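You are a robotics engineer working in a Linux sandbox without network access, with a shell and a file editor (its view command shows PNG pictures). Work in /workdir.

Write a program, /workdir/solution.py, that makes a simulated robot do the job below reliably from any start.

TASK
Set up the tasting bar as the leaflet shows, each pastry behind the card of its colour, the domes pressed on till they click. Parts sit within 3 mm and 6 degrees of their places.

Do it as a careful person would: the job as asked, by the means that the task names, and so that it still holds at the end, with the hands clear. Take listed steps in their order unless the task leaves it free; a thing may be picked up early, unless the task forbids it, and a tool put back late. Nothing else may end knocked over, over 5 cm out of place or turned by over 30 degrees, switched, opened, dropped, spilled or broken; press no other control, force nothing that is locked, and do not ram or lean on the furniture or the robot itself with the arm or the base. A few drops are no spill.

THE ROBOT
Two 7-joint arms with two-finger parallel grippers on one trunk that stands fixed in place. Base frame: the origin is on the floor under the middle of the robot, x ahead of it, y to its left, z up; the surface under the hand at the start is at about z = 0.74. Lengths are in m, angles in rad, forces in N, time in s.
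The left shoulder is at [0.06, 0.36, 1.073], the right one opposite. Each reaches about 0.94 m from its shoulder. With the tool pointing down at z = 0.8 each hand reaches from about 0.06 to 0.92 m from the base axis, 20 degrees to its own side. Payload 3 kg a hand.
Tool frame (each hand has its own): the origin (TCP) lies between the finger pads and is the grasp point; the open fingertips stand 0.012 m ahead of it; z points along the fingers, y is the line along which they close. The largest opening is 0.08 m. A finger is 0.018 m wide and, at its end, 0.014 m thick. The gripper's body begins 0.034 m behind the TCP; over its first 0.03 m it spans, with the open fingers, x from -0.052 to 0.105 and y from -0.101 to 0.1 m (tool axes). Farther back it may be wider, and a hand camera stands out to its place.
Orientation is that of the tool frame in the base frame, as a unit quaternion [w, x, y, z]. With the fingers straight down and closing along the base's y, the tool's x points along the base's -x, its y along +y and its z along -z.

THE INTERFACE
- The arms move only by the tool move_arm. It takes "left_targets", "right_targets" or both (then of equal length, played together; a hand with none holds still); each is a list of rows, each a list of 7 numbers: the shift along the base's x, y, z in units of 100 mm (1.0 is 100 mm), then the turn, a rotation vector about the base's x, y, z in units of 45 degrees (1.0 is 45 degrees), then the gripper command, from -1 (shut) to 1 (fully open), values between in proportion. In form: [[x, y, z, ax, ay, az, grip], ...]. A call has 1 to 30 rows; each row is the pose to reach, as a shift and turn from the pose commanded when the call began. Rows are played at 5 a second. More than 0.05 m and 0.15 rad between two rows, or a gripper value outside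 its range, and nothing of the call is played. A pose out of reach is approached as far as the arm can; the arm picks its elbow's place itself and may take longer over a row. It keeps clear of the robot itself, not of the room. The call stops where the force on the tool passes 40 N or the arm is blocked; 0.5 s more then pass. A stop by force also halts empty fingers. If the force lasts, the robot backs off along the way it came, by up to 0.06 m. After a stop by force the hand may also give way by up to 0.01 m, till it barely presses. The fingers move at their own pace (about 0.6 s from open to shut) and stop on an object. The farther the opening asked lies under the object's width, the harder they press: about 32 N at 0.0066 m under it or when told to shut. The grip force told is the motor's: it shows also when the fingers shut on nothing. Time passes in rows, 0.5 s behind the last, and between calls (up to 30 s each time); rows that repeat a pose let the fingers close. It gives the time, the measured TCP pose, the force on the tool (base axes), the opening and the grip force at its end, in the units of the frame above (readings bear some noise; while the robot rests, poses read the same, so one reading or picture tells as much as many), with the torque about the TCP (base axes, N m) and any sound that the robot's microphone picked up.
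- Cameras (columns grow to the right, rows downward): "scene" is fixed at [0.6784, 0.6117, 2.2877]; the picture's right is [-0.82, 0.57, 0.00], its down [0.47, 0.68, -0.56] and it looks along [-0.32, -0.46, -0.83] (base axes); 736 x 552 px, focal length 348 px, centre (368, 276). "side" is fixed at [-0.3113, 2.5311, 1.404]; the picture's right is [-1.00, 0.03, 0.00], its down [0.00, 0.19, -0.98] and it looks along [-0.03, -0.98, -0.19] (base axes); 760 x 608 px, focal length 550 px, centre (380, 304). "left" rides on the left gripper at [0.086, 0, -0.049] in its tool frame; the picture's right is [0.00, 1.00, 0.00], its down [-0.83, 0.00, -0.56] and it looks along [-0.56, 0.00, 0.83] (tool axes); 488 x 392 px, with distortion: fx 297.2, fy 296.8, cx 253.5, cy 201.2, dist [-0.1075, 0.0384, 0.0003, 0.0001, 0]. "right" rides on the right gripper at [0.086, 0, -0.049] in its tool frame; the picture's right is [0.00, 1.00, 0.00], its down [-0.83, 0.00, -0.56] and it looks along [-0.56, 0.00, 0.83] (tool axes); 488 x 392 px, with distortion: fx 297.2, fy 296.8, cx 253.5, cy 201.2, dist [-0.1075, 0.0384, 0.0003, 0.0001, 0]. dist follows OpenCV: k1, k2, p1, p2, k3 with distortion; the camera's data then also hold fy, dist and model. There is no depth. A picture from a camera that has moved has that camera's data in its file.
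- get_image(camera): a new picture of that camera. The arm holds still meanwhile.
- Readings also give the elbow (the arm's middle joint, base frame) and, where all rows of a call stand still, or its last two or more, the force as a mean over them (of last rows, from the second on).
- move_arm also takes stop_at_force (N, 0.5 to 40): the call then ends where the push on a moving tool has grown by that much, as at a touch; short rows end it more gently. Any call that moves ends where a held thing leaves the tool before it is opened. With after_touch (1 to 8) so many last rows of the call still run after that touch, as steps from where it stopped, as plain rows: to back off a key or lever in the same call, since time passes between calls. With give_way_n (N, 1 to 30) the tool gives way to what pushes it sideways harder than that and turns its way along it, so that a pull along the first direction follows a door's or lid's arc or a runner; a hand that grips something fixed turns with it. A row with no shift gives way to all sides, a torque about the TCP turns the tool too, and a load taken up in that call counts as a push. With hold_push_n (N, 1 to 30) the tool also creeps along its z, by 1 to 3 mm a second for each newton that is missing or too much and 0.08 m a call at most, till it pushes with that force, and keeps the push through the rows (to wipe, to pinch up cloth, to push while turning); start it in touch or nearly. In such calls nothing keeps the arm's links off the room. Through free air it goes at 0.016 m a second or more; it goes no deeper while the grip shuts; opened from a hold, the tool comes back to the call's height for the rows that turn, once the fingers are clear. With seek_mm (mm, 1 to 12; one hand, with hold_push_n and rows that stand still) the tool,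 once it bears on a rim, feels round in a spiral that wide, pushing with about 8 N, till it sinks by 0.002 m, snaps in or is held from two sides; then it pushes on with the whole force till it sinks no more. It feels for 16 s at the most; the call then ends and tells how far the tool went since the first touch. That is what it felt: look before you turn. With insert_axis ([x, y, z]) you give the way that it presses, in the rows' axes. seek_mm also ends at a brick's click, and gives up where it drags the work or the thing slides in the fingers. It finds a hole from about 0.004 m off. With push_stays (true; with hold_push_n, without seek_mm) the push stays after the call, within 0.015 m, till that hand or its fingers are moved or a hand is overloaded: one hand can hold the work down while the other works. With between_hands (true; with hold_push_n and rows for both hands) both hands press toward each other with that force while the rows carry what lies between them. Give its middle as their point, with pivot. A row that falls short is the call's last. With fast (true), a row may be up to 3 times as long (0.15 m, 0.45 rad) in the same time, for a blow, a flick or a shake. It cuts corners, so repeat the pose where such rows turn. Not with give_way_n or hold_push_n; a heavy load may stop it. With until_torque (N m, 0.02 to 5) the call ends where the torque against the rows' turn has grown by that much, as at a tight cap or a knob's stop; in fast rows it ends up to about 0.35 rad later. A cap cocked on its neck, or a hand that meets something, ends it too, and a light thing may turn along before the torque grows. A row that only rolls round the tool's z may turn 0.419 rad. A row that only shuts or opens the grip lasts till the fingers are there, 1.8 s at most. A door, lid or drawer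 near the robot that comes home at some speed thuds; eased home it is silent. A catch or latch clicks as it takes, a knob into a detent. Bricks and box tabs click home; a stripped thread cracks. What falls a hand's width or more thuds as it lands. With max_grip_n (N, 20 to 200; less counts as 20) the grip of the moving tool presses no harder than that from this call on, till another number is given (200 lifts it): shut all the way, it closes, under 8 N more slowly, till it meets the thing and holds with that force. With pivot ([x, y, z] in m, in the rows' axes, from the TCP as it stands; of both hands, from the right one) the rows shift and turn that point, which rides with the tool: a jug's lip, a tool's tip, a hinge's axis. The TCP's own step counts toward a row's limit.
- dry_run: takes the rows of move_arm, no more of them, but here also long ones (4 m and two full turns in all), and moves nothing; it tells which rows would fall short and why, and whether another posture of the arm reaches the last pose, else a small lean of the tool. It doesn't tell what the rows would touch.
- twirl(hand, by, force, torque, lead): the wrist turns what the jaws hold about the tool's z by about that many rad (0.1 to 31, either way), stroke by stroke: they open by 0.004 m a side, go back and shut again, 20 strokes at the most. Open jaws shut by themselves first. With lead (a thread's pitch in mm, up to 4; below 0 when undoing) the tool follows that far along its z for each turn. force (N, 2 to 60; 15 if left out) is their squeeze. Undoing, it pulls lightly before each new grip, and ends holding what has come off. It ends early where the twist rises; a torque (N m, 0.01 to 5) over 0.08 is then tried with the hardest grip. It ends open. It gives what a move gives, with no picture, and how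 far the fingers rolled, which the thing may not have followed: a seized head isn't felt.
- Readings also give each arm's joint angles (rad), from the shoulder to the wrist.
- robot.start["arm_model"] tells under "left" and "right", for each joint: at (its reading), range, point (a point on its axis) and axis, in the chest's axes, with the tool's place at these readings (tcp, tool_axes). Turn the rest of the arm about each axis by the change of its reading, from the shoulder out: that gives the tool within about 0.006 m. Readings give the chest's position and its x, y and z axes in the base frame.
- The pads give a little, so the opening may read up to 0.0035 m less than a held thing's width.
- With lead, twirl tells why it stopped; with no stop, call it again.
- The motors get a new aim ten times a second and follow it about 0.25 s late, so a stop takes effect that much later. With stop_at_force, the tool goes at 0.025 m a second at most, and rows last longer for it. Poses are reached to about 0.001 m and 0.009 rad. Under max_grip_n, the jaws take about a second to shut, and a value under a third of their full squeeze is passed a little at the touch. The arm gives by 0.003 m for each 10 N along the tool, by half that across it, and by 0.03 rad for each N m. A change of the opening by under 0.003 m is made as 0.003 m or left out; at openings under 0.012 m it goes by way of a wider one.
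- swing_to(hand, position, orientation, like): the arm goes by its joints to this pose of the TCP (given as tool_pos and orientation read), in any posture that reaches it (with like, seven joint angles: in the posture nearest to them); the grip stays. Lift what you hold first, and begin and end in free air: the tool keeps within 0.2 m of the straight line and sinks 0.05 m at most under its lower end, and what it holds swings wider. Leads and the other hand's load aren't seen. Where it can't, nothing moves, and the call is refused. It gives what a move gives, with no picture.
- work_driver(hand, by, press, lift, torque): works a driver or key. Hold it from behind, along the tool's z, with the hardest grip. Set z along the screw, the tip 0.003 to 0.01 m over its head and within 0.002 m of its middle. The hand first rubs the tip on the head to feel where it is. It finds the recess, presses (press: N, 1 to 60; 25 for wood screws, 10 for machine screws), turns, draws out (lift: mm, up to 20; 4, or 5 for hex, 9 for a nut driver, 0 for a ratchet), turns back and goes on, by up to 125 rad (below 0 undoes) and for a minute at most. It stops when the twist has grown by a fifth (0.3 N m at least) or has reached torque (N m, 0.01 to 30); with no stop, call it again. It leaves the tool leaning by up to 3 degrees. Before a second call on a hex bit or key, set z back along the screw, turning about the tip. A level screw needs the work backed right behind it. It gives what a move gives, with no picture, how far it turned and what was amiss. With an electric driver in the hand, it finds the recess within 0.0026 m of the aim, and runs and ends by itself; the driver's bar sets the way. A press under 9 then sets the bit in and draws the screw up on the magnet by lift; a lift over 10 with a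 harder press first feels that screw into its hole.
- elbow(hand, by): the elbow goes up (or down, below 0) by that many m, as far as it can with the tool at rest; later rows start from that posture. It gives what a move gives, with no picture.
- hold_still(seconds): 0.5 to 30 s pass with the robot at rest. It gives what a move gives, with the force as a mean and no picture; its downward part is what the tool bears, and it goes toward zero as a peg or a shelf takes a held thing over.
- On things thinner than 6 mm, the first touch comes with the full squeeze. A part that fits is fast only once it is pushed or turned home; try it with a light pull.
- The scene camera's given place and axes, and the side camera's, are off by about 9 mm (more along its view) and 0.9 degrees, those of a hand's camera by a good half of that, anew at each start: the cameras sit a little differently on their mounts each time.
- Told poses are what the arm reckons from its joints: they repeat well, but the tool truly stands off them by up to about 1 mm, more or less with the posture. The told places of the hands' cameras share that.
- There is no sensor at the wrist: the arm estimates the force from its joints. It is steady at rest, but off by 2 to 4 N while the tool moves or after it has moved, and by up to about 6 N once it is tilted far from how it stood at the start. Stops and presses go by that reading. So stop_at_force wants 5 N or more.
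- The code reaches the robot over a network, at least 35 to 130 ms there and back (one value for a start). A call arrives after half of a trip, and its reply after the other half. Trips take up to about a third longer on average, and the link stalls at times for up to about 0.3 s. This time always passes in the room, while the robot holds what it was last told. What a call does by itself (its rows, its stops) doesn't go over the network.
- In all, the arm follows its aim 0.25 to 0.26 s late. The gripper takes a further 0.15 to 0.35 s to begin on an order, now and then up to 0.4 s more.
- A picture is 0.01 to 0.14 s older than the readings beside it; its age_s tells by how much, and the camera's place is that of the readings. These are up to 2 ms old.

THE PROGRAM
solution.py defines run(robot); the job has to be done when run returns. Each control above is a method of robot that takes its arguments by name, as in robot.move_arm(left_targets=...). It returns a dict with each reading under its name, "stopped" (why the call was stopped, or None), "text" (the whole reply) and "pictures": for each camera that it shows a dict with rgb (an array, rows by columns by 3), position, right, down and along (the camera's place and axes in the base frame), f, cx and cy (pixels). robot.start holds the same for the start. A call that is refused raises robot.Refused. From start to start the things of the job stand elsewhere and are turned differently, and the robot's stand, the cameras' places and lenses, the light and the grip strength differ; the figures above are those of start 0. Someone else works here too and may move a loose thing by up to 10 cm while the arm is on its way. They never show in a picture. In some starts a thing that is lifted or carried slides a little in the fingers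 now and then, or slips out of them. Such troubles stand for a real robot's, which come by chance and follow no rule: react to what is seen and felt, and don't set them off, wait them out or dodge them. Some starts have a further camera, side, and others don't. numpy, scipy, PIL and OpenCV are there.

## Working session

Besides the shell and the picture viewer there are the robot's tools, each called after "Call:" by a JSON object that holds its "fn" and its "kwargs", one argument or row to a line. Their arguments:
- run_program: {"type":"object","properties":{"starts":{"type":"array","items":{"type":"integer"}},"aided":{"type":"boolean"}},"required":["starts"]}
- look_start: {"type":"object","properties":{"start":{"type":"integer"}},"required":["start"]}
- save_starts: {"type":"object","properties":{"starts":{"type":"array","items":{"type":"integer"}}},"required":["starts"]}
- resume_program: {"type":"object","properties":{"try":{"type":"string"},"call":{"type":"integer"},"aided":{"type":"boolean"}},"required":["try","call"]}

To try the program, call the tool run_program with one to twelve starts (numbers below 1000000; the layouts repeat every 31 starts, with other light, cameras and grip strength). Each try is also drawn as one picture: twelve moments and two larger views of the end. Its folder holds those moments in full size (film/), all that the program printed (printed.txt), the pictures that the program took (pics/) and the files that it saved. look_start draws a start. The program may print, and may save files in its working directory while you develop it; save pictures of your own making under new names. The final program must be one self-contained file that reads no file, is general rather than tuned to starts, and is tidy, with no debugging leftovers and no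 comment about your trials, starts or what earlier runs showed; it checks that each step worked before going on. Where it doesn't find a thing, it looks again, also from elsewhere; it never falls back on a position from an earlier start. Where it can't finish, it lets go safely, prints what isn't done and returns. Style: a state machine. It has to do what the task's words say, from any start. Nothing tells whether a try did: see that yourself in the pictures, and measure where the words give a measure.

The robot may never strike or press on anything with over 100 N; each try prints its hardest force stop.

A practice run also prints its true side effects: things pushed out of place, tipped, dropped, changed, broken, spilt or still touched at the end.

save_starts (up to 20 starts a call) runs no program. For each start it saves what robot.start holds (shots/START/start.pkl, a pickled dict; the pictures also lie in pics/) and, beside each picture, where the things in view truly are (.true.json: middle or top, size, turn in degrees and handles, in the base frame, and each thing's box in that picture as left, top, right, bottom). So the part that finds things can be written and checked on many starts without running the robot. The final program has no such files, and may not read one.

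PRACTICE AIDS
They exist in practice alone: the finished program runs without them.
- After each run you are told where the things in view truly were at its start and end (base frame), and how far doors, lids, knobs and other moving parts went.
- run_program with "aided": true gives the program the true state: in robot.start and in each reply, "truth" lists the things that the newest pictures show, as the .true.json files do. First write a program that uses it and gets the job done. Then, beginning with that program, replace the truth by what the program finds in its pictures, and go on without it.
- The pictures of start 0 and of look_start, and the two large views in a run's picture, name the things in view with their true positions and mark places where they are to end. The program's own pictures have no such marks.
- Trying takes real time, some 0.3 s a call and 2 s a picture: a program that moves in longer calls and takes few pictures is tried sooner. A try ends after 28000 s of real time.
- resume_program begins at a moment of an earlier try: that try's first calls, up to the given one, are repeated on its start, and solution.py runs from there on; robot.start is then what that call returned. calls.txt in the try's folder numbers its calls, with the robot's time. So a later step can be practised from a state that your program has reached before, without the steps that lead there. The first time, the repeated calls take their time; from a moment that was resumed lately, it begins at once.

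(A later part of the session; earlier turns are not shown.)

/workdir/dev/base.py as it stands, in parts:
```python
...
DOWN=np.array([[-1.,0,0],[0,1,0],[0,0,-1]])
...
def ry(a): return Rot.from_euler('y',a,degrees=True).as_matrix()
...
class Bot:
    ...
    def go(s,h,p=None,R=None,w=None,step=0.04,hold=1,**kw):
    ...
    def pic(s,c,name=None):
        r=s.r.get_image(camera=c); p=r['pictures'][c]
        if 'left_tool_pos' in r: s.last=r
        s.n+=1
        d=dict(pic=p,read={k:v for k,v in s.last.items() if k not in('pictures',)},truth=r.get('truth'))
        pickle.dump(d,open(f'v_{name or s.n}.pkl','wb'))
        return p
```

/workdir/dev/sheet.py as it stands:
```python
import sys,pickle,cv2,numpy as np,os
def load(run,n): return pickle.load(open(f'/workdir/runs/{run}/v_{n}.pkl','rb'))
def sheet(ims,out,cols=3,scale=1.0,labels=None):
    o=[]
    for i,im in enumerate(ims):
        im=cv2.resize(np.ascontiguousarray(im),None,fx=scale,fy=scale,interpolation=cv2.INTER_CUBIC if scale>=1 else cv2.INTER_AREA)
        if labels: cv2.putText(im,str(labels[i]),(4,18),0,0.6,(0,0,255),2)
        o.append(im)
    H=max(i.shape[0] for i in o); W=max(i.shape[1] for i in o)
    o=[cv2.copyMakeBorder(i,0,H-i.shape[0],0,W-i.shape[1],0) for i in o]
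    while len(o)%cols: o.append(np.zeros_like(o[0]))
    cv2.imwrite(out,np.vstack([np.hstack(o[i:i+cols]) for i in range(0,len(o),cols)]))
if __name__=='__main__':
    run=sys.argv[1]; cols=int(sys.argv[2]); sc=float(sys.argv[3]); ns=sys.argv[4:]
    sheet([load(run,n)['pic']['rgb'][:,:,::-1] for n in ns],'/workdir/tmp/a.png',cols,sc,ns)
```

View /workdir/tmp/b.png

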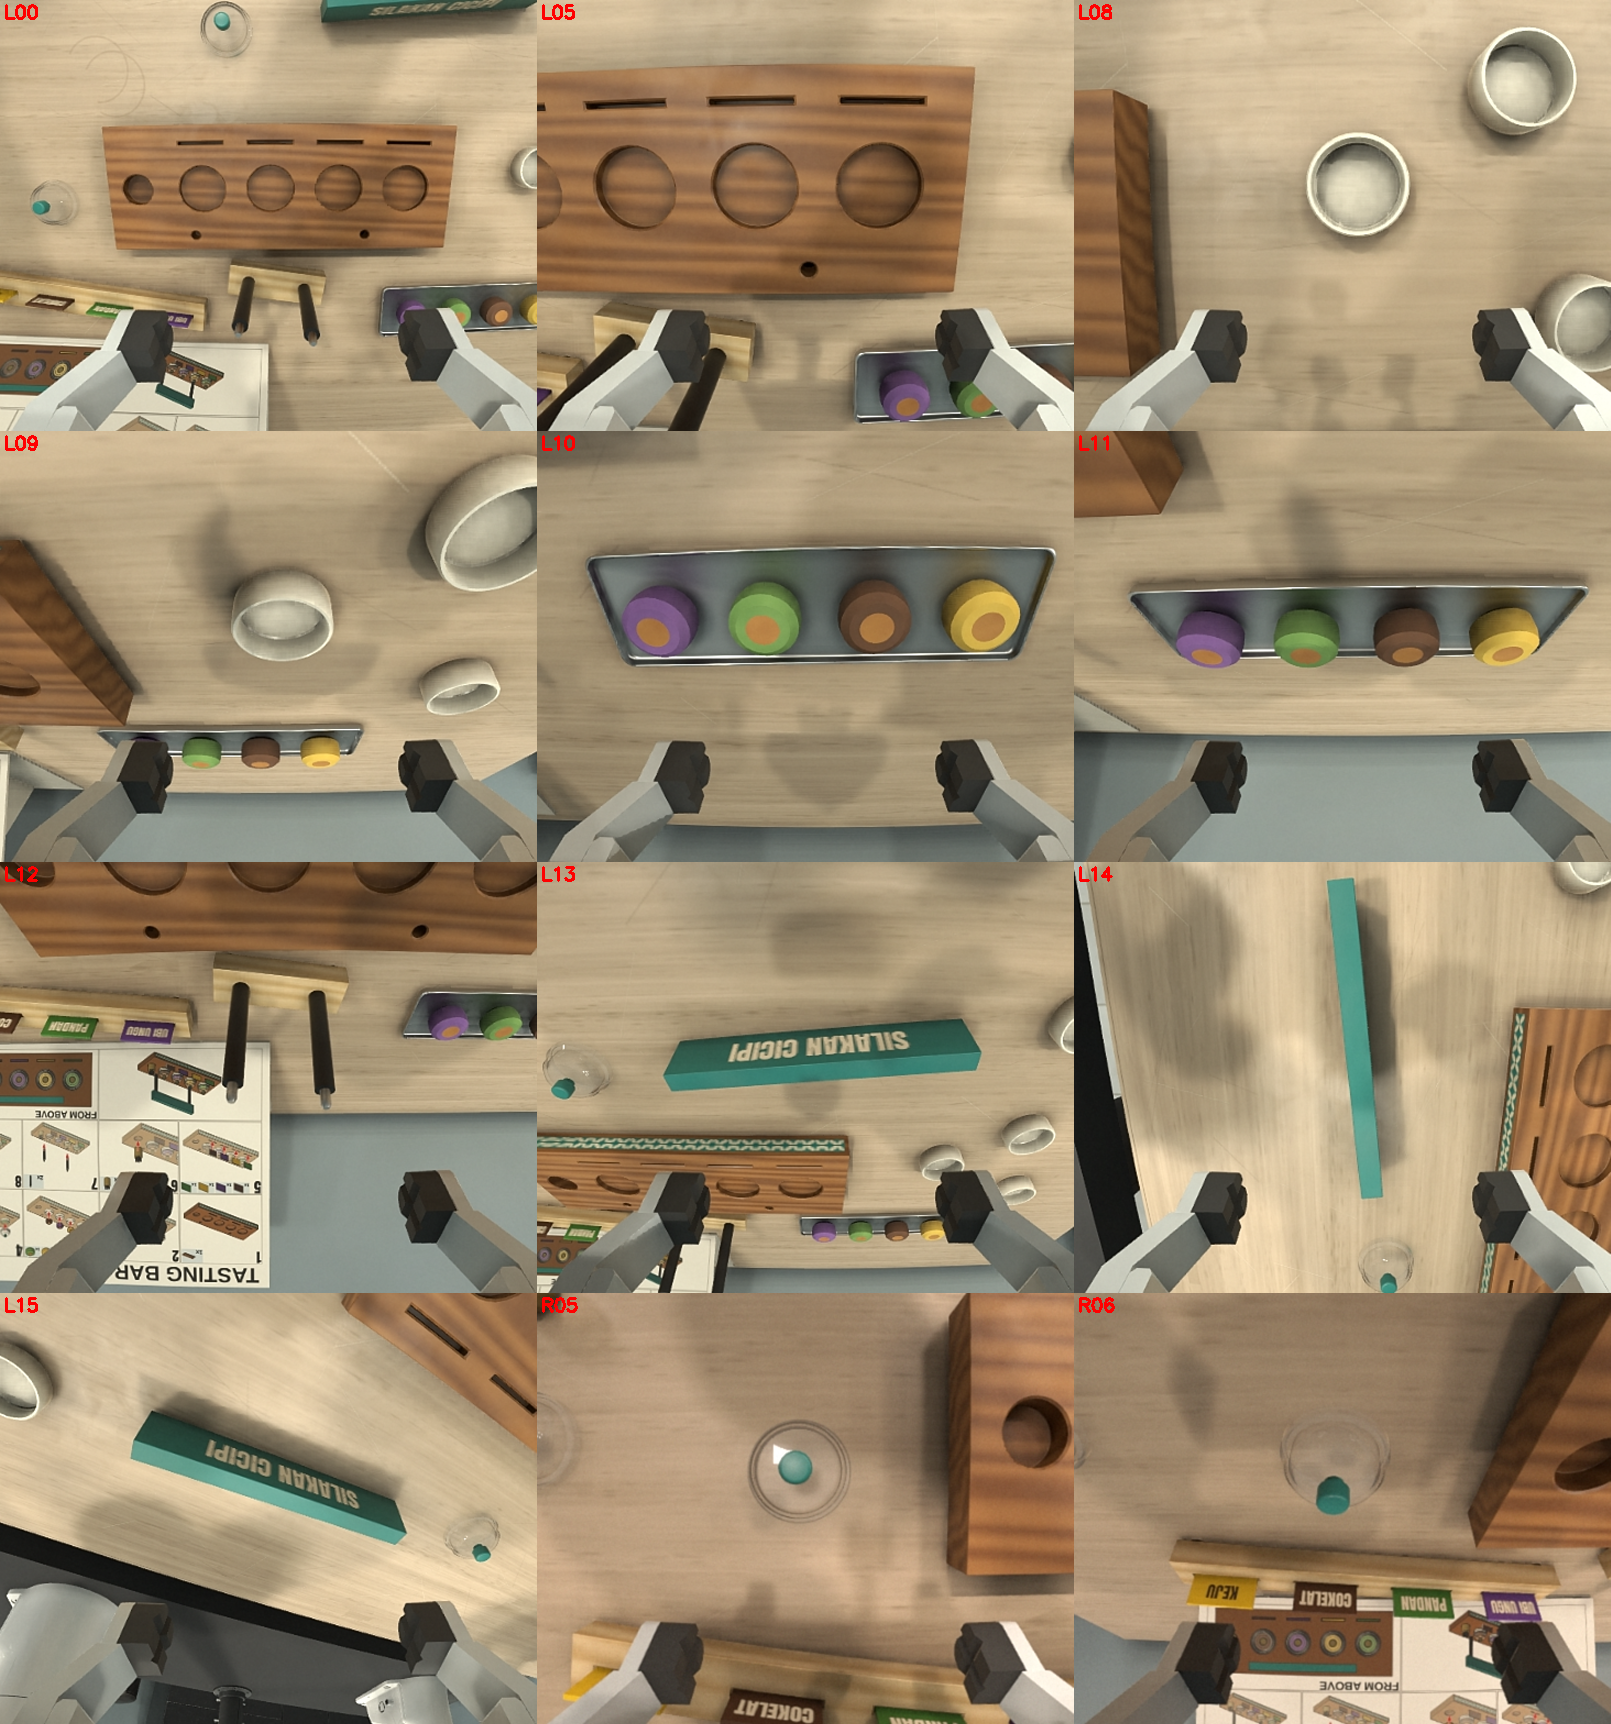

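View /workdir/tmp/a.png

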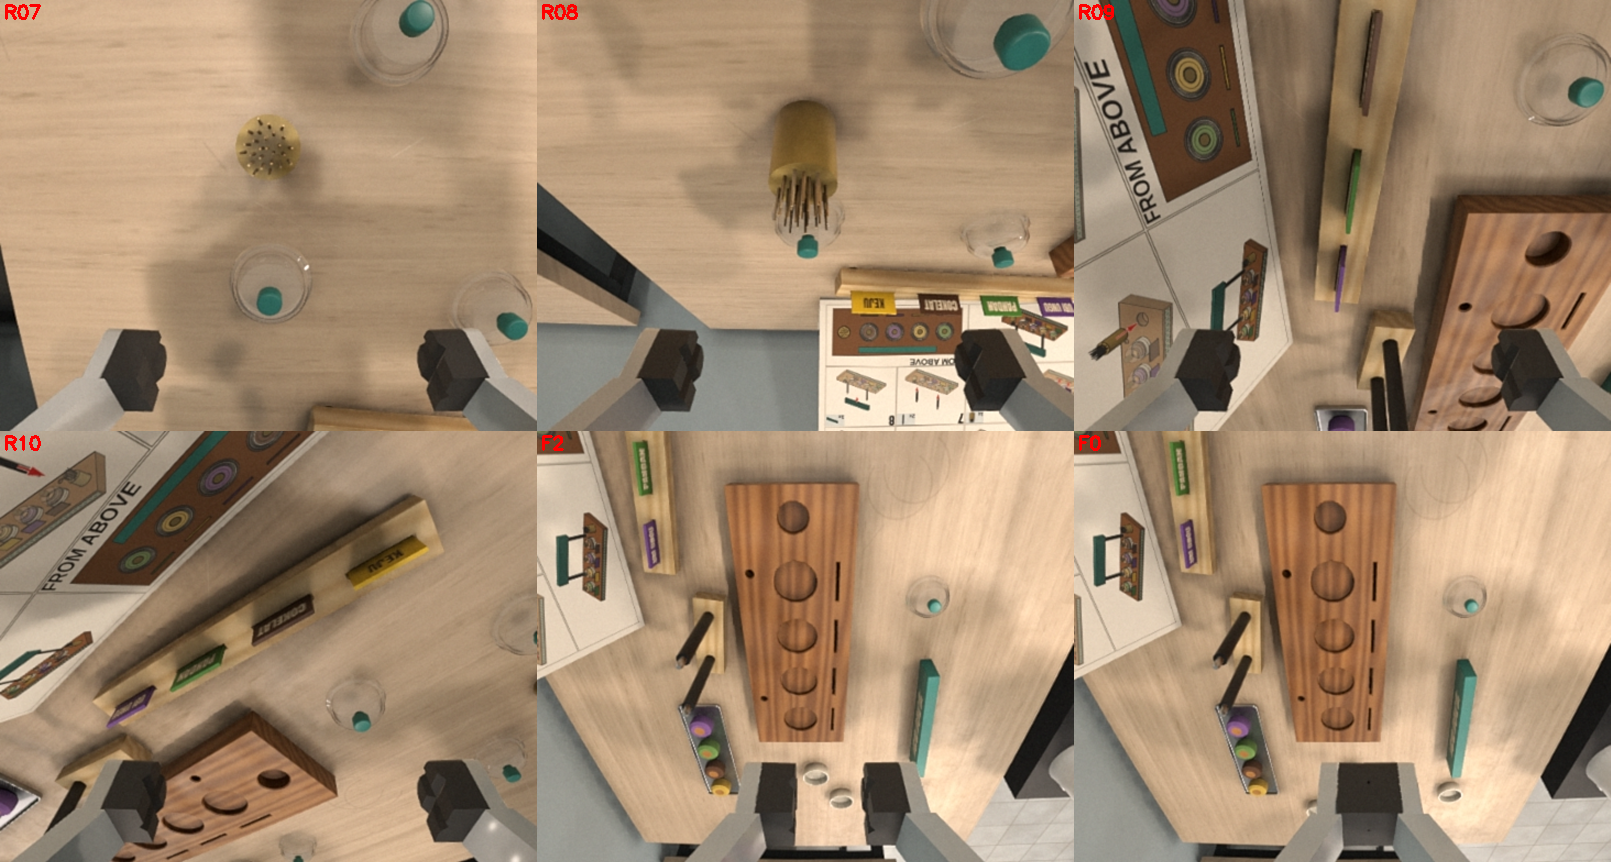

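```bash
cd /workdir; cat > dev/ba.py <<'E'
import sys; sys.path.insert(0,'/workdir/dev')
from sheet import *
from scipy.spatial.transform import Rotation as Rot
from scipy.optimize import least_squares
class Cam:
    def __init__(s,p,x=None):
        s.p=p; s.rgb=p['rgb']; s.C0=np.array(p['position']); R=np.array([p['right'],p['down'],p['along']]).T
        u,_,v=np.linalg.svd(R); s.R0=u@v; s.dist=np.array(p['dist']); s.set(np.zeros(7) if x is None else x)
    def set(s,x):
        s.C=s.C0+s.R0@x[:3]; s.R=s.R0@Rot.from_rotvec(x[3:6]).as_matrix(); p=s.p; k=1+(x[6] if len(x)>6 else 0)
        s.K=np.array([[p['f']*k,0,p['cx']],[0,p['fy']*k,p['cy']],[0,0,1]]); return s
    def proj(s,P):
        P=np.asarray(P,float); q=(P-s.C)@s.R; x=q[...,0]/q[...,2]; y=q[...,1]/q[...,2]; r=x*x+y*y; k1,k2,p1,p2,_=s.dist
        f=1+k1*r+k2*r*r
        return np.stack([(x*f+2*p1*x*y+p2*(r+2*x*x))*s.K[0,0]+s.K[0,2],(y*f+p1*(r+2*y*y)+2*p2*x*y)*s.K[1,1]+s.K[1,2]],-1)
    def ray(s,uv):
        n=cv2.undistortPointsIter(np.asarray(uv,float).reshape(-1,1,2),s.K,s.dist,None,None,(3,20,1e-8)).reshape(-1,2)
        d=np.c_[n,np.ones(len(n))]@s.R.T; return d/np.linalg.norm(d,axis=1)[:,None]
    def onz(s,uv,z):
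        d=s.ray(uv); return s.C+d*((z-s.C[2])/d[:,2])[:,None]
    def rect(s,O,ex,ey,nx,ny,res):
        gx,gy=np.meshgrid((np.arange(nx)-(nx-1)/2)*res,(np.arange(ny)-(ny-1)/2)*res)
        P=np.array(O)+gx[...,None]*np.array(ex)+gy[...,None]*np.array(ey); uv=s.proj(P).astype(np.float32)
        q=(P-s.C)@s.R; uv[(q[...,2]<0.01)|(np.hypot(q[...,0],q[...,1])>1.4*q[...,2])]=-10
        return cv2.remap(s.rgb,uv[...,0],uv[...,1],cv2.INTER_CUBIC),P,uv
def calib(cams,nf=6):
    sift=cv2.SIFT_create(contrastThreshold=0.008); F=[]
    for c in cams:
        T=c.onz([[253,200]],.76)[0]
        im,P,uv=c.rect(T,[0,1,0],[1,0,0],900,900,0.0007)
        m=((uv[...,0]>6)&(uv[...,0]<481)&(uv[...,1]>6)&(uv[...,1]<270)).astype(np.uint8)
        k,d=sift.detectAndCompute(cv2.cvtColor(im,cv2.COLOR_RGB2GRAY),m)
        xy=np.array([p.pt for p in k]); W=T+((xy[:,0]-449.5)*0.0007)[:,None]*np.array([0,1,0])+((xy[:,1]-449.5)*.0007)[:,None]*np.array([1,0,0])
        F.append((c.proj(W),d,W))
    M=[]
    for i in range(len(cams)):
        for j in range(i):
            if np.linalg.norm(cams[i].C-cams[j].C)<0.04: continue
            m=[a for a,b in cv2.BFMatcher().knnMatch(F[i][1],F[j][1],k=2) if a.distance<0.75*b.distance]
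            m=[a for a in m if np.linalg.norm(F[i][2][a.queryIdx]-F[j][2][a.trainIdx])<0.035]
            if len(m)>5: M.append((i,j,F[i][0][[a.queryIdx for a in m]],F[j][0][[a.trainIdx for a in m]]))
    def res(x):
        for c in cams: c.set(x)
        o=[]
        for i,j,a,b in M:
            da=cams[i].ray(a); db=cams[j].ray(b); n=np.cross(da,db); n/=np.linalg.norm(n,axis=1)[:,None]
            o.append(n@(cams[i].C-cams[j].C)*1000)
        return np.concatenate(o)
    x=np.zeros(nf)
    for fs in (3,1,0.3): r=least_squares(res,x,loss='cauchy',f_scale=fs,x_scale=0.01); x=r.x
    e=res(x); print(len(M),len(e),'med',np.median(abs(e)),np.round(x[:3]*1000,2),np.round(np.degrees(x[3:6]),3),x[6:])
    return x
if __name__=='__main__':
    X={}
    for h,n in (('L',16),('R',11)):
        cams=[Cam(load('004_start0','%s%02d'%(h,i))['pic']) for i in range(n)]
        calib(cams,7); X[h]=calib(cams); calib(cams[:5])
    pickle.dump(X,open('/workdir/tmp/X0.pkl','wb'))
E
time python3 dev/ba.py
```

```text
49 2023 med 0.389586418225261 [ -3.17   2.47 -11.61] [-0.003  0.024  0.203] [-0.00029786]
48 1979 med 0.4027320134638372 [ -3.19   2.56 -11.96] [-0.003  0.031  0.2  ] []
10 829 med 0.35640679011743814 [-3.8   1.81 -6.92] [-0.044  0.187 -0.19 ] []
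14 739 med 0.41051653513219805 [-4.92  1.05  0.85] [ 0.226 -0.109  0.237] [0.00488852]
14 771 med 0.42792222197205254 [-4.57  1.38  3.36] [ 0.273 -0.146  0.101] []
10 696 med 0.3902845053207916 [-4.57  1.99  6.8 ] [ 0.385 -0.114 -0.12 ] []/workdir/dev/ba.py:23: RuntimeWarning: overflow encountered in cast
  P=np.array(O)+gx[...,None]*np.array(ex)+gy[...,None]*np.array(ey); uv=s.proj(P).astype(np.float32)

real	0m23.105s
user	0m32.101s
sys	0m1.895s
```

```bash
cd /workdir; python3 - <<'E'
import sys; sys.path.insert(0,'dev')
from ba import *
X=pickle.load(open('tmp/X0.pkl','rb'))
o=[]
for n in ['L00','L06']:
    c=Cam(load('004_start0',n)['pic'])
    im,_,_=c.rect([.648,.052,.77],[0,-1,0],[-1,0,0],1467,567,0.0003)
    im=im[:,:,::-1].copy()
    for u in range(-200,201,20):
        x=int(round(733+u/0.3)); cv2.line(im,(x,0),(x,10),(0,0,255),1); cv2.putText(im,str(u),(x-10,22),0,.4,(0,0,255))
    for v in range(-80,81,20):
        y=int(round(283-v/.3)); cv2.line(im,(0,y),(10,y),(0,0,255),1); cv2.putText(im,str(v),(12,y+4),0,.4,(0,0,255))
    o.append(im)
cv2.imwrite('tmp/a.png',np.vstack(o))
E
```

```text
(no output)
```

View /workdir/tmp/a.png

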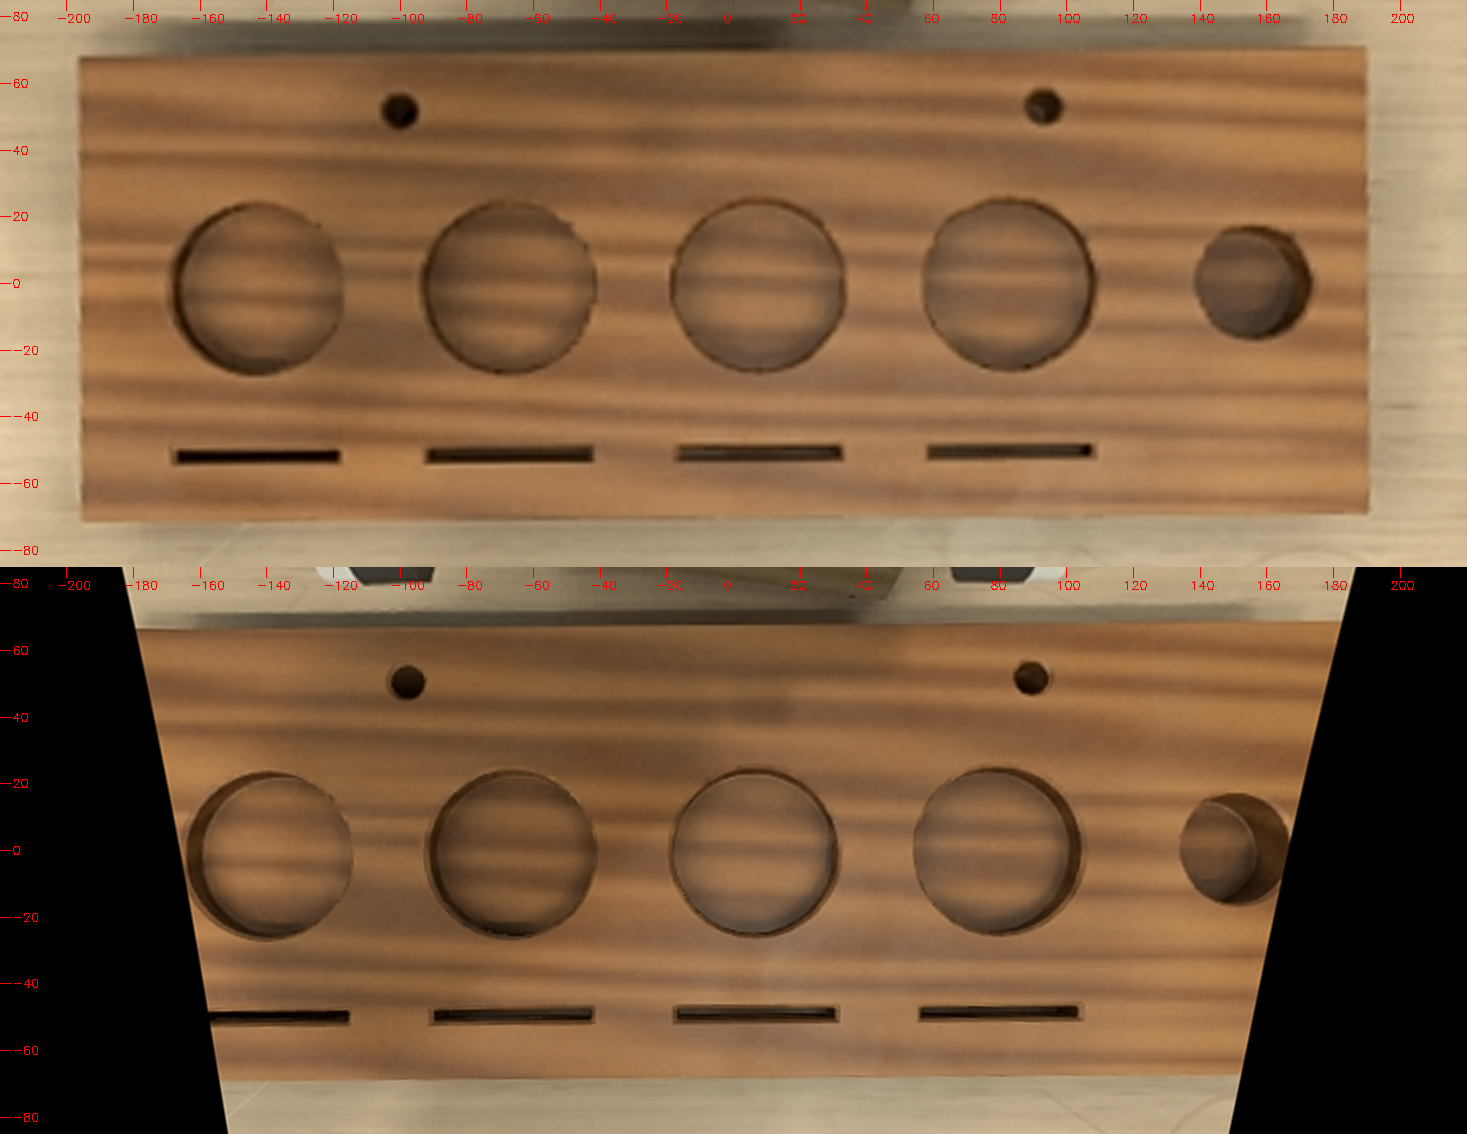

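```bash
cd /workdir; mkdir -p dev/src; cat > dev/src/10_view.py <<'E'


# ---------------------------------------------------------------- pictures

class View:
    """One picture of a hand camera. `mount` corrects the told camera place (shift, turn; camera axes)."""

    def __init__(self, picture, mount, opening=0.08):
        self.rgb = picture['rgb']
        self.told_place = np.array(picture['position'], float)
        u, _, vt = np.linalg.svd(np.array([picture['right'], picture['down'], picture['along']], float).T)
        self.told_axes = u @ vt
        self.focal = np.array([picture['f'], picture.get('fy', picture['f'])])
        self.centre = np.array([picture['cx'], picture['cy']])
        self.dist = np.array(picture.get('dist', np.zeros(5)), float)
        self.opening = opening
        self.set_mount(mount)
        self.log = np.log(cv2.GaussianBlur(self.rgb.astype(np.float32), (0, 0), 0.6) + 6.0)
        self.light = self.log.mean(axis=2)
        self.red = self.log[..., 0] - self.log[..., 1]
        self.yellow = self.log[..., 1] - self.log[..., 2]
        self.warm = self.red + self.yellow

    def set_mount(self, mount):
        self.place = self.told_place + self.told_axes @ mount[:3]
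        self.axes = self.told_axes @ Rotation.from_rotvec(mount[3:6]).as_matrix()

    def project(self, points):
        """Pixels of points; those behind the camera or far off its axis land outside the picture."""
        q = (np.asarray(points, float) - self.place) @ self.axes
        depth = np.maximum(q[..., 2], 1e-4)
        x, y = q[..., 0] / depth, q[..., 1] / depth
        r2 = np.minimum(x * x + y * y, 2.5)
        k1, k2, p1, p2, k3 = self.dist
        gain = 1 + r2 * (k1 + r2 * (k2 + r2 * k3))
        x, y = np.clip(x, -9, 9), np.clip(y, -9, 9)
        xy = np.stack([x * gain + 2 * p1 * x * y + p2 * (r2 + 2 * x * x),
                       y * gain + p1 * (r2 + 2 * y * y) + 2 * p2 * x * y], -1)
        return xy * self.focal + self.centre

    def rays(self, pixels):
        k = np.array([[self.focal[0], 0, self.centre[0]], [0, self.focal[1], self.centre[1]], [0, 0, 1]])
        n = cv2.undistortPointsIter(np.asarray(pixels, float).reshape(-1, 1, 2), k, self.dist, None, None,
                                    (cv2.TERM_CRITERIA_COUNT, 15, 0)).reshape(-1, 2)
        return unit(np.c_[n, np.ones(len(n))] @ self.axes.T)

    def on_level(self, pixels, z):
        d = self.rays(pixels)
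        return self.place + d * ((z - self.place[2]) / np.minimum(d[:, 2], -1e-3))[:, None]

    def sees(self, pixels, margin=3.0):
        """Which pixels lie in the picture and clear of the fingers."""
        u, v = pixels[..., 0], pixels[..., 1]
        rows, cols = self.light.shape
        inside = (u > margin) & (v > margin) & (u < cols - 1 - margin) & (v < rows - 1 - margin)
        return inside & (v < 262)


def sample(image, pixels):
    flat = np.ascontiguousarray(pixels.reshape(-1, pixels.shape[-2], 2), np.float32)
    out = cv2.remap(image, flat, None, cv2.INTER_LINEAR, borderMode=cv2.BORDER_REPLICATE)
    return out.reshape(pixels.shape[:-1] + image.shape[2:])
E
cat > dev/src/00_head.py <<'E'
import math

import cv2
import numpy as np
from scipy.optimize import least_squares
from scipy.spatial.transform import Rotation

def unit(v):
    v = np.asarray(v, float)
    return v / np.maximum(np.linalg.norm(v, axis=-1, keepdims=True), 1e-12)
E
cat > dev/geo.py <<'E'
import sys; sys.path.insert(0,'/workdir/dev')
from sheet import *
exec(open('/workdir/dev/src/00_head.py').read()+open('/workdir/dev/src/10_view.py').read())
def rz(a): c,s=np.cos(a),np.sin(a); return np.array([[c,-s,0],[s,c,0],[0,0,1]])
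def line(a,b,n,k):
    t=np.linspace(0,1,k)[:,None]; a=np.array(a);b=np.array(b); return a+(b-a)*t,np.tile(n,(k,1)).astype(float),np.tile(unit(b-a),(k,1))
def circ(c,r,k):
    a=np.arange(k)*2*np.pi/k; n=np.c_[np.cos(a),np.sin(a),0*a]; return np.array(c)+r*n,n,np.c_[-np.sin(a),np.cos(a),0*a]
G0=dict(L=200,W=72.5,u0=-145,du=78,wv=0,wr=26.6,wz=1,pu=165,pr=17.6,hu=100,hv=54.5,hr=5,hz=1,sv=-52.5,sl=25.6,sw=2,sz=1)
def model(g):
    o=[]
    L,W=g['L'],g['W']
    o+=[(*line((-L+5,W,0),(L-5,W,0),(0,1,0),60),0),(*line((-L+5,-W,0),(L-5,-W,0),(0,-1,0),60),0),(*line((L,-W+5,0),(L,W-5,0),(1,0,0),30),0),(*line((-L,-W+5,0),(-L,W-5,0),(-1,0,0),30),0)]
    for i in range(4):
        u=g['u0']+i*g['du']; o.append((*circ((u,g['wv'],-g['wz']),g['wr'],32),1))
        sv,sl,sw,sz=g['sv'],g['sl'],g['sw'],-g['sz']
        for s in (-1,1):
            o.append((*line((u-sl+3,sv+s*sw,sz),(u+sl-3,sv+s*sw,sz),(0,s,0),8),2)); o.append((*line((u+s*sl,sv-.5,sz),(u+s*sl,sv+.5,sz),(s,0,0),2),3))
    o.append((*circ((g['pu'],g['wv'],-g['wz']),g['pr'],24),1))
    for s in (-1,1): o.append((*circ((s*g['hu'],g['hv'],-g['hz']),g['hr'],12),4))
    return np.vstack([a[0] for a in o])/1000,np.vstack([a[1] for a in o]),np.vstack([a[2] for a in o]),np.concatenate([[a[3]]*len(a[0]) for a in o])
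def edges(v,P,N,T,img,sign,rng):
    uv=v.project(P); t=unit(v.project(P+T*1e-4)-uv); n=np.c_[-t[:,1],t[:,0]]; n*=np.sign(((v.project(P+N*1e-4)-uv)*n).sum(1))[:,None]
    s=np.arange(-rng-1,rng+1.01,0.5); q=uv[:,None]+s[None,:,None]*n[:,None]
    prof=sum(sample(img,q+k*t[:,None]) for k in(-1,0,1))/3
    d=sign*(prof[:,2:]-prof[:,:-2]); i=np.argmax(d[:,1:-1],1)+1; r=np.arange(len(i))
    a,b,c=d[r,i-1],d[r,i],d[r,i+1]; off=s[i+1]+0.5*np.clip(0.5*(a-c)/np.minimum(a-2*b+c,-1e-9),-1,1)
    ok=v.sees(uv,rng+2)&(b>=a)&(b>=c)
    return uv+off[:,None]*n,n,b,ok
def fit(views,hands,X,B,g,free,rngs=(12,5,2.5,2),kinds=(0,1,2,3,4),perview=False):
    for rng in rngs:
        P,N,T,K=model(g); obs=[]
        for v,h in zip(views,hands):
            v.set_mount(X[h]); R=rz(B[3]); Pw=P@R.T+B[:3]; Nw=N@R.T; Tw=T@R.T
            e0=edges(v,Pw,Nw,Tw,v.warm,-1,rng); e1=edges(v,Pw,Nw,Tw,v.light,1,rng)
            toc=unit(v.place-Pw); f=(toc*Nw).sum(1)
            k0=(K==0)&(f<-0.02)&e0[3]&(e0[2]>0.06); k1=(K>0)&e1[3]&(e1[2]>0.06)&(abs(f)<toc[:,2])&(rng<6)&np.isin(K,kinds)
            idx=np.r_[np.where(k0)[0],np.where(k1)[0]]
            obs.append((idx,np.r_[e0[0][k0],e1[0][k1]],np.r_[e0[1][k0],e1[1][k1]]))
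        hs=sorted(X); fr=free if rng<4 else []
        def unpack(x):
            return {h:x[6*i:6*i+6] for i,h in enumerate(hs)},x[6*len(hs):6*len(hs)+4],{**g,**{k:x[6*len(hs)+4+i]*1000 for i,k in enumerate(fr)}}
        def res(x,cat=True):
            X,B,gg=unpack(x); Pw=model(gg)[0]@rz(B[3]).T+B[:3]; o=[]
            for v,h,(idx,uv,n) in zip(views,hands,obs):
                v.set_mount(X[h]); o.append(((v.project(Pw[idx])-uv)*n).sum(1))
            return np.concatenate(o) if cat else o
        x=np.r_[np.concatenate([X[h] for h in hs]),B,[g[k]/1000 for k in fr]]
        x=least_squares(res,x,loss='cauchy',f_scale=rng/4,x_scale=0.01).x; X,B,g=unpack(x)
    e=res(x,False); KK=np.concatenate([K[o[0]] for o in obs]); ee=np.concatenate(e)
    print('kinds',[(k,int((KK==k).sum()),round(float(np.median(ee[KK==k])),2),round(float(np.median(abs(ee[KK==k]))),2)) for k in range(5) if (KK==k).any()])
    print('views',[round(float(np.median(abs(a))),2) for a in e])
    for h in X: print(h,np.round(X[h][:3]*1000,2),np.round(np.degrees(X[h][3:]),3))
    print(np.round(B[:3],4),np.degrees(B[3]),{k:round(float(g[k]),2) for k in free})
    return X,B,g
if __name__=='__main__':
    X=pickle.load(open('/workdir/tmp/X0.pkl','rb'))
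    ns=['L%02d'%i for i in range(8)]+['R%02d'%i for i in range(5)]+['F8']
    views=[View(load('004_start0',n)['pic'],np.zeros(6)) for n in ns]; hands=[n[0].replace('F','R') for n in ns]
    B=np.array([.648,.052,.77,-np.pi/2])
    X1,B1,g=fit(views,hands,X,B,G0,list(G0))
    pickle.dump(X1,open('/workdir/tmp/X1.pkl','wb'))
    fit(views[:8],hands[:8],{'L':X['L']},B,g,[]); fit(views[8:],hands[8:],{'R':X['R']},B,g,[])
    for v,h in zip(views,hands):
        pass
E
time python3 dev/geo.py
```

```text
kinds [(0, 1446, 0.01, 0.26), (1, 1864, 0.0, 0.28), (2, 825, 0.01, 0.31), (3, 212, 0.0, 0.26), (4, 310, 0.07, 0.27)]
views [0.2, 0.28, 0.23, 0.39, 0.25, 0.29, 0.33, 0.33, 0.31, 0.26, 0.35, 0.26, 0.24, 0.28]
L [ -3.17   2.97 -12.82] [-0.048  0.08   0.155]
R [-4.89  0.26  0.66] [ 0.111 -0.03  -0.161]
[0.6497 0.0525 0.7702] -89.75784486088907 {'L': 200.02, 'W': 72.79, 'u0': -145.05, 'du': 77.98, 'wv': -0.5, 'wr': 27.07, 'wz': 0.79, 'pu': 164.86, 'pr': 17.8, 'hu': 100.02, 'hv': 54.41, 'hr': 4.8, 'hz': -0.2, 'sv': -52.47, 'sl': 25.19, 'sw': 1.65, 'sz': 0.33}
kinds [(0, 803, -0.0, 0.19), (1, 1064, -0.01, 0.27), (2, 462, -0.04, 0.3), (3, 120, 0.02, 0.19), (4, 174, -0.04, 0.21)]
views [0.21, 0.23, 0.16, 0.25, 0.19, 0.29, 0.32, 0.34]
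L [ -3.48   2.19 -12.49] [-0.1    0.073  0.154]
[0.6493 0.0522 0.7697] -89.76647974509281 {}
kinds [(0, 646, 0.05, 0.28), (1, 799, 0.01, 0.24), (2, 362, 0.05, 0.27), (3, 92, 0.1, 0.26), (4, 136, 0.24, 0.34)]
views [0.25, 0.26, 0.26, 0.28, 0.28, 0.23]
R [-5.15  1.91  0.11] [ 0.278 -0.028 -0.109]
[0.6501 0.0525 0.771 ] -89.81639525697757 {}
real	0m2.828s
user	0m4.173s
sys	0m0.193s
```

```bash
cd /workdir; cat dev/base.py > solution.py; cat >> solution.py <<'E'
def aim(b,h,T,dist,yaw,tilt,name):
    R=rz(yaw)@ry(tilt)@DOWN
    al=R@np.array([-.563,0,.826]); c=np.array(T)-al*dist+R@np.array([.826,0,.563])*dist*(-0.1)
    p=c-R@np.array([.086,0,-.049])
    r=b.go(h,p,R,hold=2); print(name,r['stopped'],np.round(p,3),r[h+'_tool_pos'],r[h+'_joint angles'])
    b.pic(h,name)
def run(robot):
    b=Bot(robot)
    b.go('left',[0.55,0.15,0.95],DOWN,w=0.04)
    b.go('right',[0.5,-0.3,1.08],rz(90)@DOWN)
    aim(b,'right',[.55,.15,1.04],.45,90,-50,'G0')
    b.go('left',R=rz(-90)@DOWN,hold=2); b.pic('right','G1')
    b.go('left',R=rz(-180)@DOWN,hold=2); b.pic('right','G2')
    b.go('left',R=DOWN,hold=2)
    b.go('left',R=rz(90)@DOWN,hold=2); b.pic('right','G3')
    b.go('left',[0.55,0.05,1.0],R=DOWN,hold=2); b.pic('right','G4')
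    b.go('left',R=rz(90)@DOWN,hold=2); b.pic('right','G5')
    b.go('left',[0.55,0.4,1.1],R=DOWN)
    b.go('right',[0.5,-0.3,1.08],rz(45)@DOWN)
    b.go('right',[0.5,-0.3,1.08],DOWN)
    aim(b,'right',[.92,-.2,.85],.5,0,-10,'H0')
    aim(b,'right',[.92,-.2,.85],.45,40,-15,'H1')
    aim(b,'left',[.92,-.1,.85],.5,-60,-15,'H2')
    aim(b,'left',[.80,.3,.76],.25,-70,-15,'H3')
    aim(b,'left',[.77,.05,.82],.25,-70,-15,'H4')
E
```

```text
(no output)
```

Call:
{"fn": "run_program", "kwargs": {
  "starts": [0]
}}

```text
start 0: the program ran to its end; ended at 35 s after 28 calls; force stops 0; side effects: none; picture: runs/005_start0/film.png
truly, at the start (base frame, m): tasting board middle [0.648, 0.052, 0.755], turned -90.0 degrees; sample cup middle [0.699, 0.501, 0.75], turned 54.0 degrees; green bakpia pastry middle [0.82, 0.29, 0.756], turned 91.0 degrees; green flavour card middle [0.804, -0.166, 0.768], turned -97.0 degrees; sample cup middle [0.568, 0.457, 0.75], turned -9.0 degrees; yellow bakpia pastry middle [0.818, 0.41, 0.756], turned 91.0 degrees; yellow flavour card middle [0.784, -0.325, 0.768], turned -97.0 degrees; sample cup middle [0.623, 0.37, 0.75], turned 118.0 degrees; purple bakpia pastry middle [0.821, 0.23, 0.756], turned 91.0 degrees; purple flavour card middle [0.814, -0.087, 0.768], turned -97.0 degrees; sample cup middle [0.417, 0.438, 0.75], turned 79.0 degrees; brown bakpia pastry middle [0.819, 0.35, 0.756], turned 91.0 degrees; brown flavour card middle [0.794, -0.246, 0.768], turned -97.0 degrees; sign rod middle [0.776, 0.082, 0.813], turned 82.0 degrees; sign rod middle [0.766, 0.013, 0.813], turned 82.0 degrees; tasting sign middle [0.442, 0.218, 0.762], turned -84.0 degrees
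truly, at the end (base frame, m): tasting board middle [0.648, 0.052, 0.755], turned -90.0 degrees; sample cup middle [0.699, 0.501, 0.75], turned 54.0 degrees; green bakpia pastry middle [0.82, 0.29, 0.756], turned 91.0 degrees; green flavour card middle [0.804, -0.166, 0.768], turned -97.0 degrees; sample cup middle [0.568, 0.457, 0.75], turned -9.0 degrees; yellow bakpia pastry middle [0.818, 0.41, 0.756], turned 91.0 degrees; yellow flavour card middle [0.784, -0.325, 0.768], turned -97.0 degrees; sample cup middle [0.623, 0.37, 0.75], turned 118.0 degrees; purple bakpia pastry middle [0.821, 0.23, 0.756], turned 91.0 degrees; purple flavour card middle [0.814, -0.087, 0.768], turned -97.0 degrees; sample cup middle [0.417, 0.438, 0.75], turned 79.0 degrees; brown bakpia pastry middle [0.819, 0.35, 0.756], turned 91.0 degrees; brown flavour card middle [0.794, -0.246, 0.768], turned -97.0 degrees; sign rod middle [0.776, 0.082, 0.813], turned 82.0 degrees; sign rod middle [0.766, 0.013, 0.813], turned 82.0 degrees; tasting sign middle [0.442, 0.218, 0.762], turned -84.0 degrees
G0 None [ 0.55  -0.2    1.164] [0.5498, -0.2001, 1.1639] [0.405, -0.201, -0.332, 2.187, 0.873, 1.222, -1.843]
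H0 None [ 0.7   -0.2    1.209] [0.7, -0.1991, 1.2092] [0.098, 0.218, 0.185, 1.478, -0.089, 1.286, 0.288]
H1 None [ 0.755 -0.339  1.152] [0.7552, -0.3391, 1.1523] [-0.159, 0.314, 0.176, 1.506, 0.129, 1.126, -0.737]
H2 None [0.795 0.117 1.189] [0.5476, 0.1624, 0.9711] [-0.897, 1.719, 1.871, 2.142, -1.538, 1.908, -3.641]
H3 None [0.774 0.373 0.917] [0.5475, 0.1624, 0.9711] [-0.897, 1.719, 1.871, 2.142, -1.538, 1.908, -3.641]
H4 None [0.744 0.123 0.977] [0.5475, 0.1624, 0.9711] [-0.897, 1.719, 1.871, 2.142, -1.538, 1.908, -3.641]
```

```bash
cd /workdir; python3 dev/sheet.py 005_start0 3 1.1 G0 G1 G3 G4 G5 H1 H2 H3 H4
```

```text
(no output)
```

View /workdir/tmp/a.png

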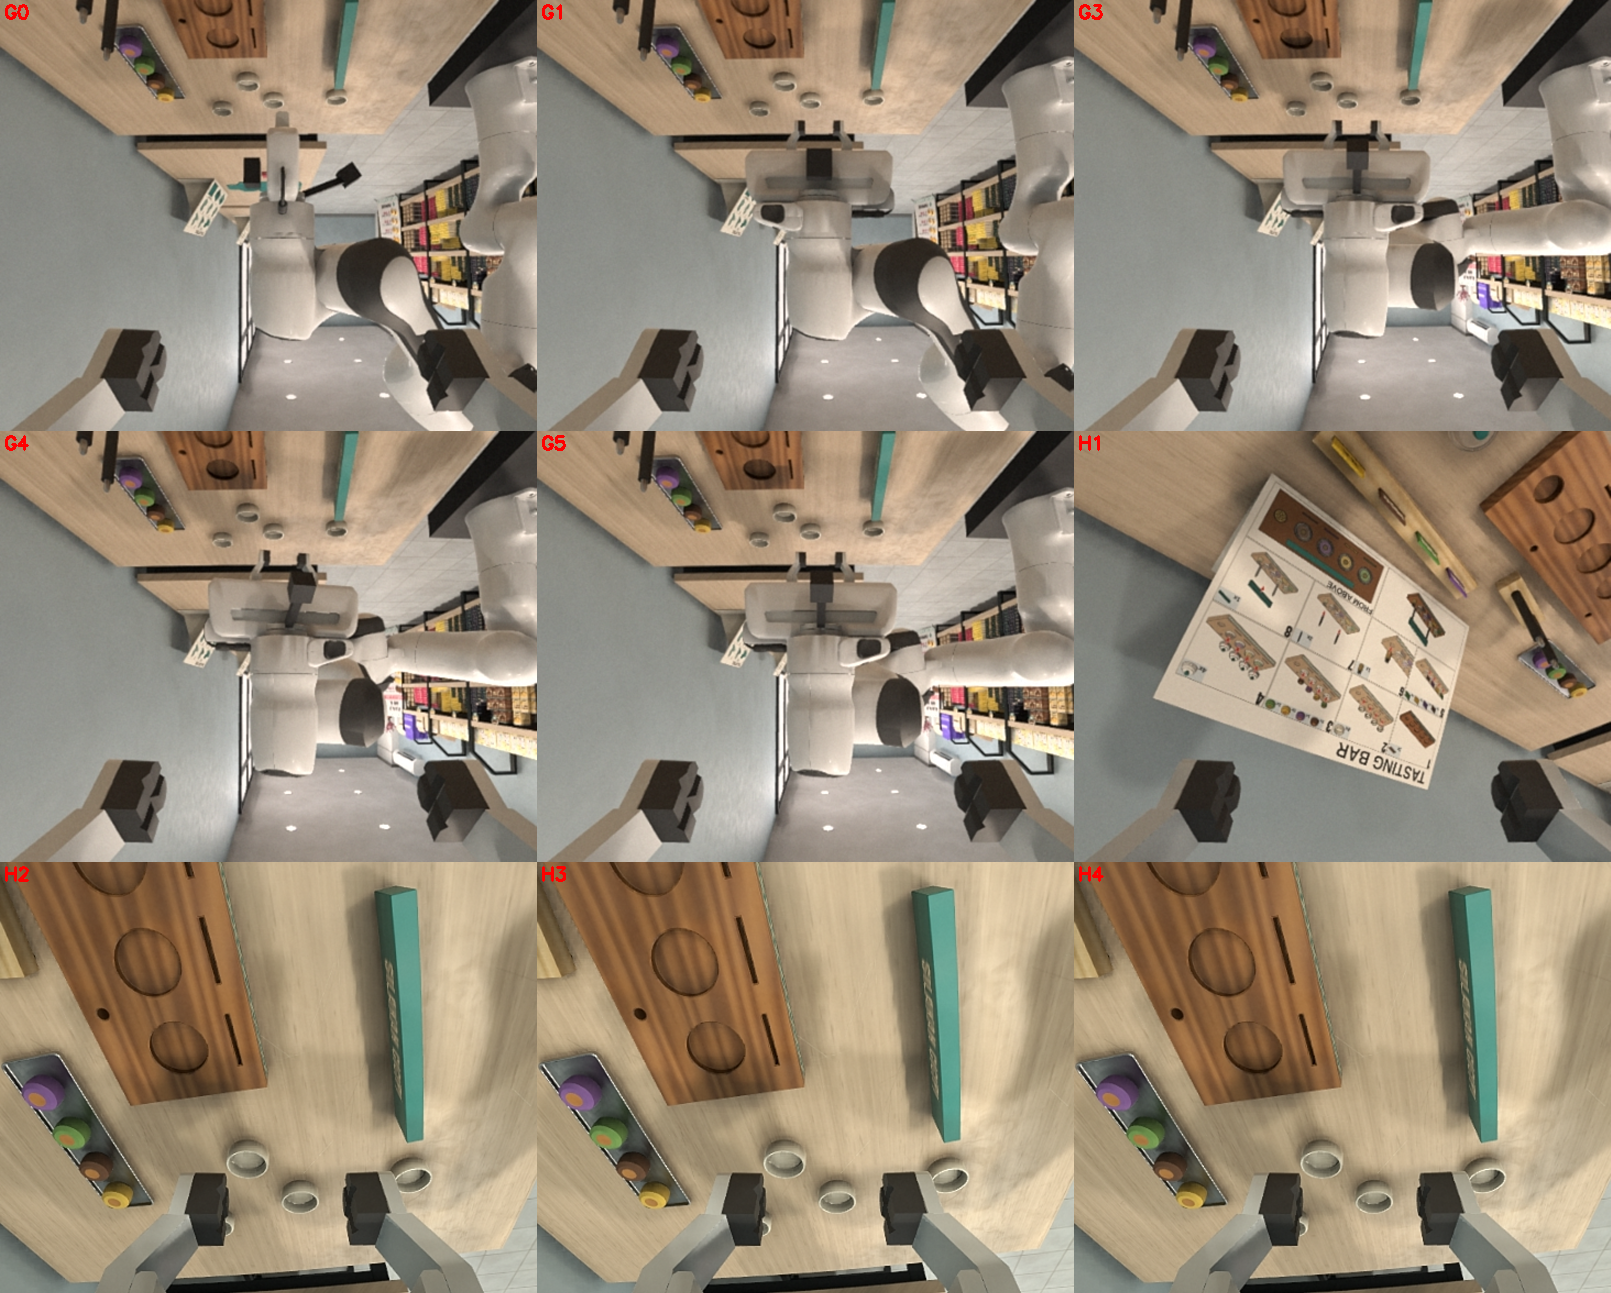

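```bash
cd /workdir; cat >> dev/geo.py <<'E'
def rect(v,O,ex,ey,nx,ny,res,grid=10,sc=None):
    gx,gy=np.meshgrid((np.arange(nx)-nx//2)*res,-(np.arange(ny)-ny//2)*res)
    P=np.array(O)+gx[...,None]*np.array(ex)+gy[...,None]*np.array(ey); uv=v.project(P).astype(np.float32)
    im=cv2.remap(v.rgb,uv[...,0],uv[...,1],cv2.INTER_CUBIC)[:,:,::-1].copy()
    k=grid/1000/res
    for i in range(-40,41):
        x=int(round(nx//2+i*k)); y=int(round(ny//2-i*k))
        if i%2==0: cv2.putText(im,str(i*grid),(x-10,12),0,.35,(0,0,255)); cv2.putText(im,str(i*grid),(0,y+4),0,.35,(0,0,255))
        for j in range(-40,41): cv2.circle(im,(x,int(round(ny//2-j*k))),1 if i and j else 2,(0,0,255),-1)
    return im
E
python3 - <<'E'
import sys; sys.path.insert(0,'dev')
from geo import *
X=pickle.load(open('tmp/X1.pkl','rb'))
o=[]
for n in ['G0','G1']:
    d=load('005_start0',n); v=View(d['pic'],X['R'])
    o.append(rect(v,np.array(d['read']['left_tool_pos'])+[0,0,.1],[1,0,0],[0,0,1],640,600,0.0005,20))
sheet(o,'tmp/a.png',2)
# triangulate helper: leaflet corners
def tri(obs):
    A=np.zeros((3,3));b=np.zeros(3)
    for v,uv in obs:
        d=v.rays([uv])[0]; M=np.eye(3)-np.outer(d,d); A+=M;b+=M@v.place
    p=np.linalg.solve(A,b); return np.round(p,4),[np.round(np.linalg.norm(v.project(p)-uv),1) for v,uv in obs]
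H1=View(load('005_start0','H1')['pic'],X['R']); a=View(load('003_start0','a')['pic'],X['R'])
h=lambda x,y:((x-1074)/1.1,(y-431)/1.1); A=lambda x,y:(487-x/1.5,391-y/1.5)
print(tri([(H1,h(1273,474)),(a,A(524,421))]),tri([(H1,h(1471,620)),(a,A(117,416))]))
H0=View(load('005_start0','H0')['pic'],X['R'])
cv2.imwrite('tmp/b.png',H0.rgb[:,:,::-1])
for p in (h(1153,697),h(1429,789)):
    print(H1.place,H1.rays([p]))
E
```

```text
(array([ 0.8647, -0.3818,  0.7529]), [np.float64(0.3), np.float64(0.3)]) (array([0.8651, 0.0323, 0.7464]), [np.float64(2.9), np.float64(3.9)])
[ 0.68394863 -0.40352692  1.17695314] [[ 0.88921246  0.04918875 -0.45484246]]
[ 0.68394863 -0.40352692  1.17695314] [[ 0.57736506  0.76228059 -0.29253698]]
```

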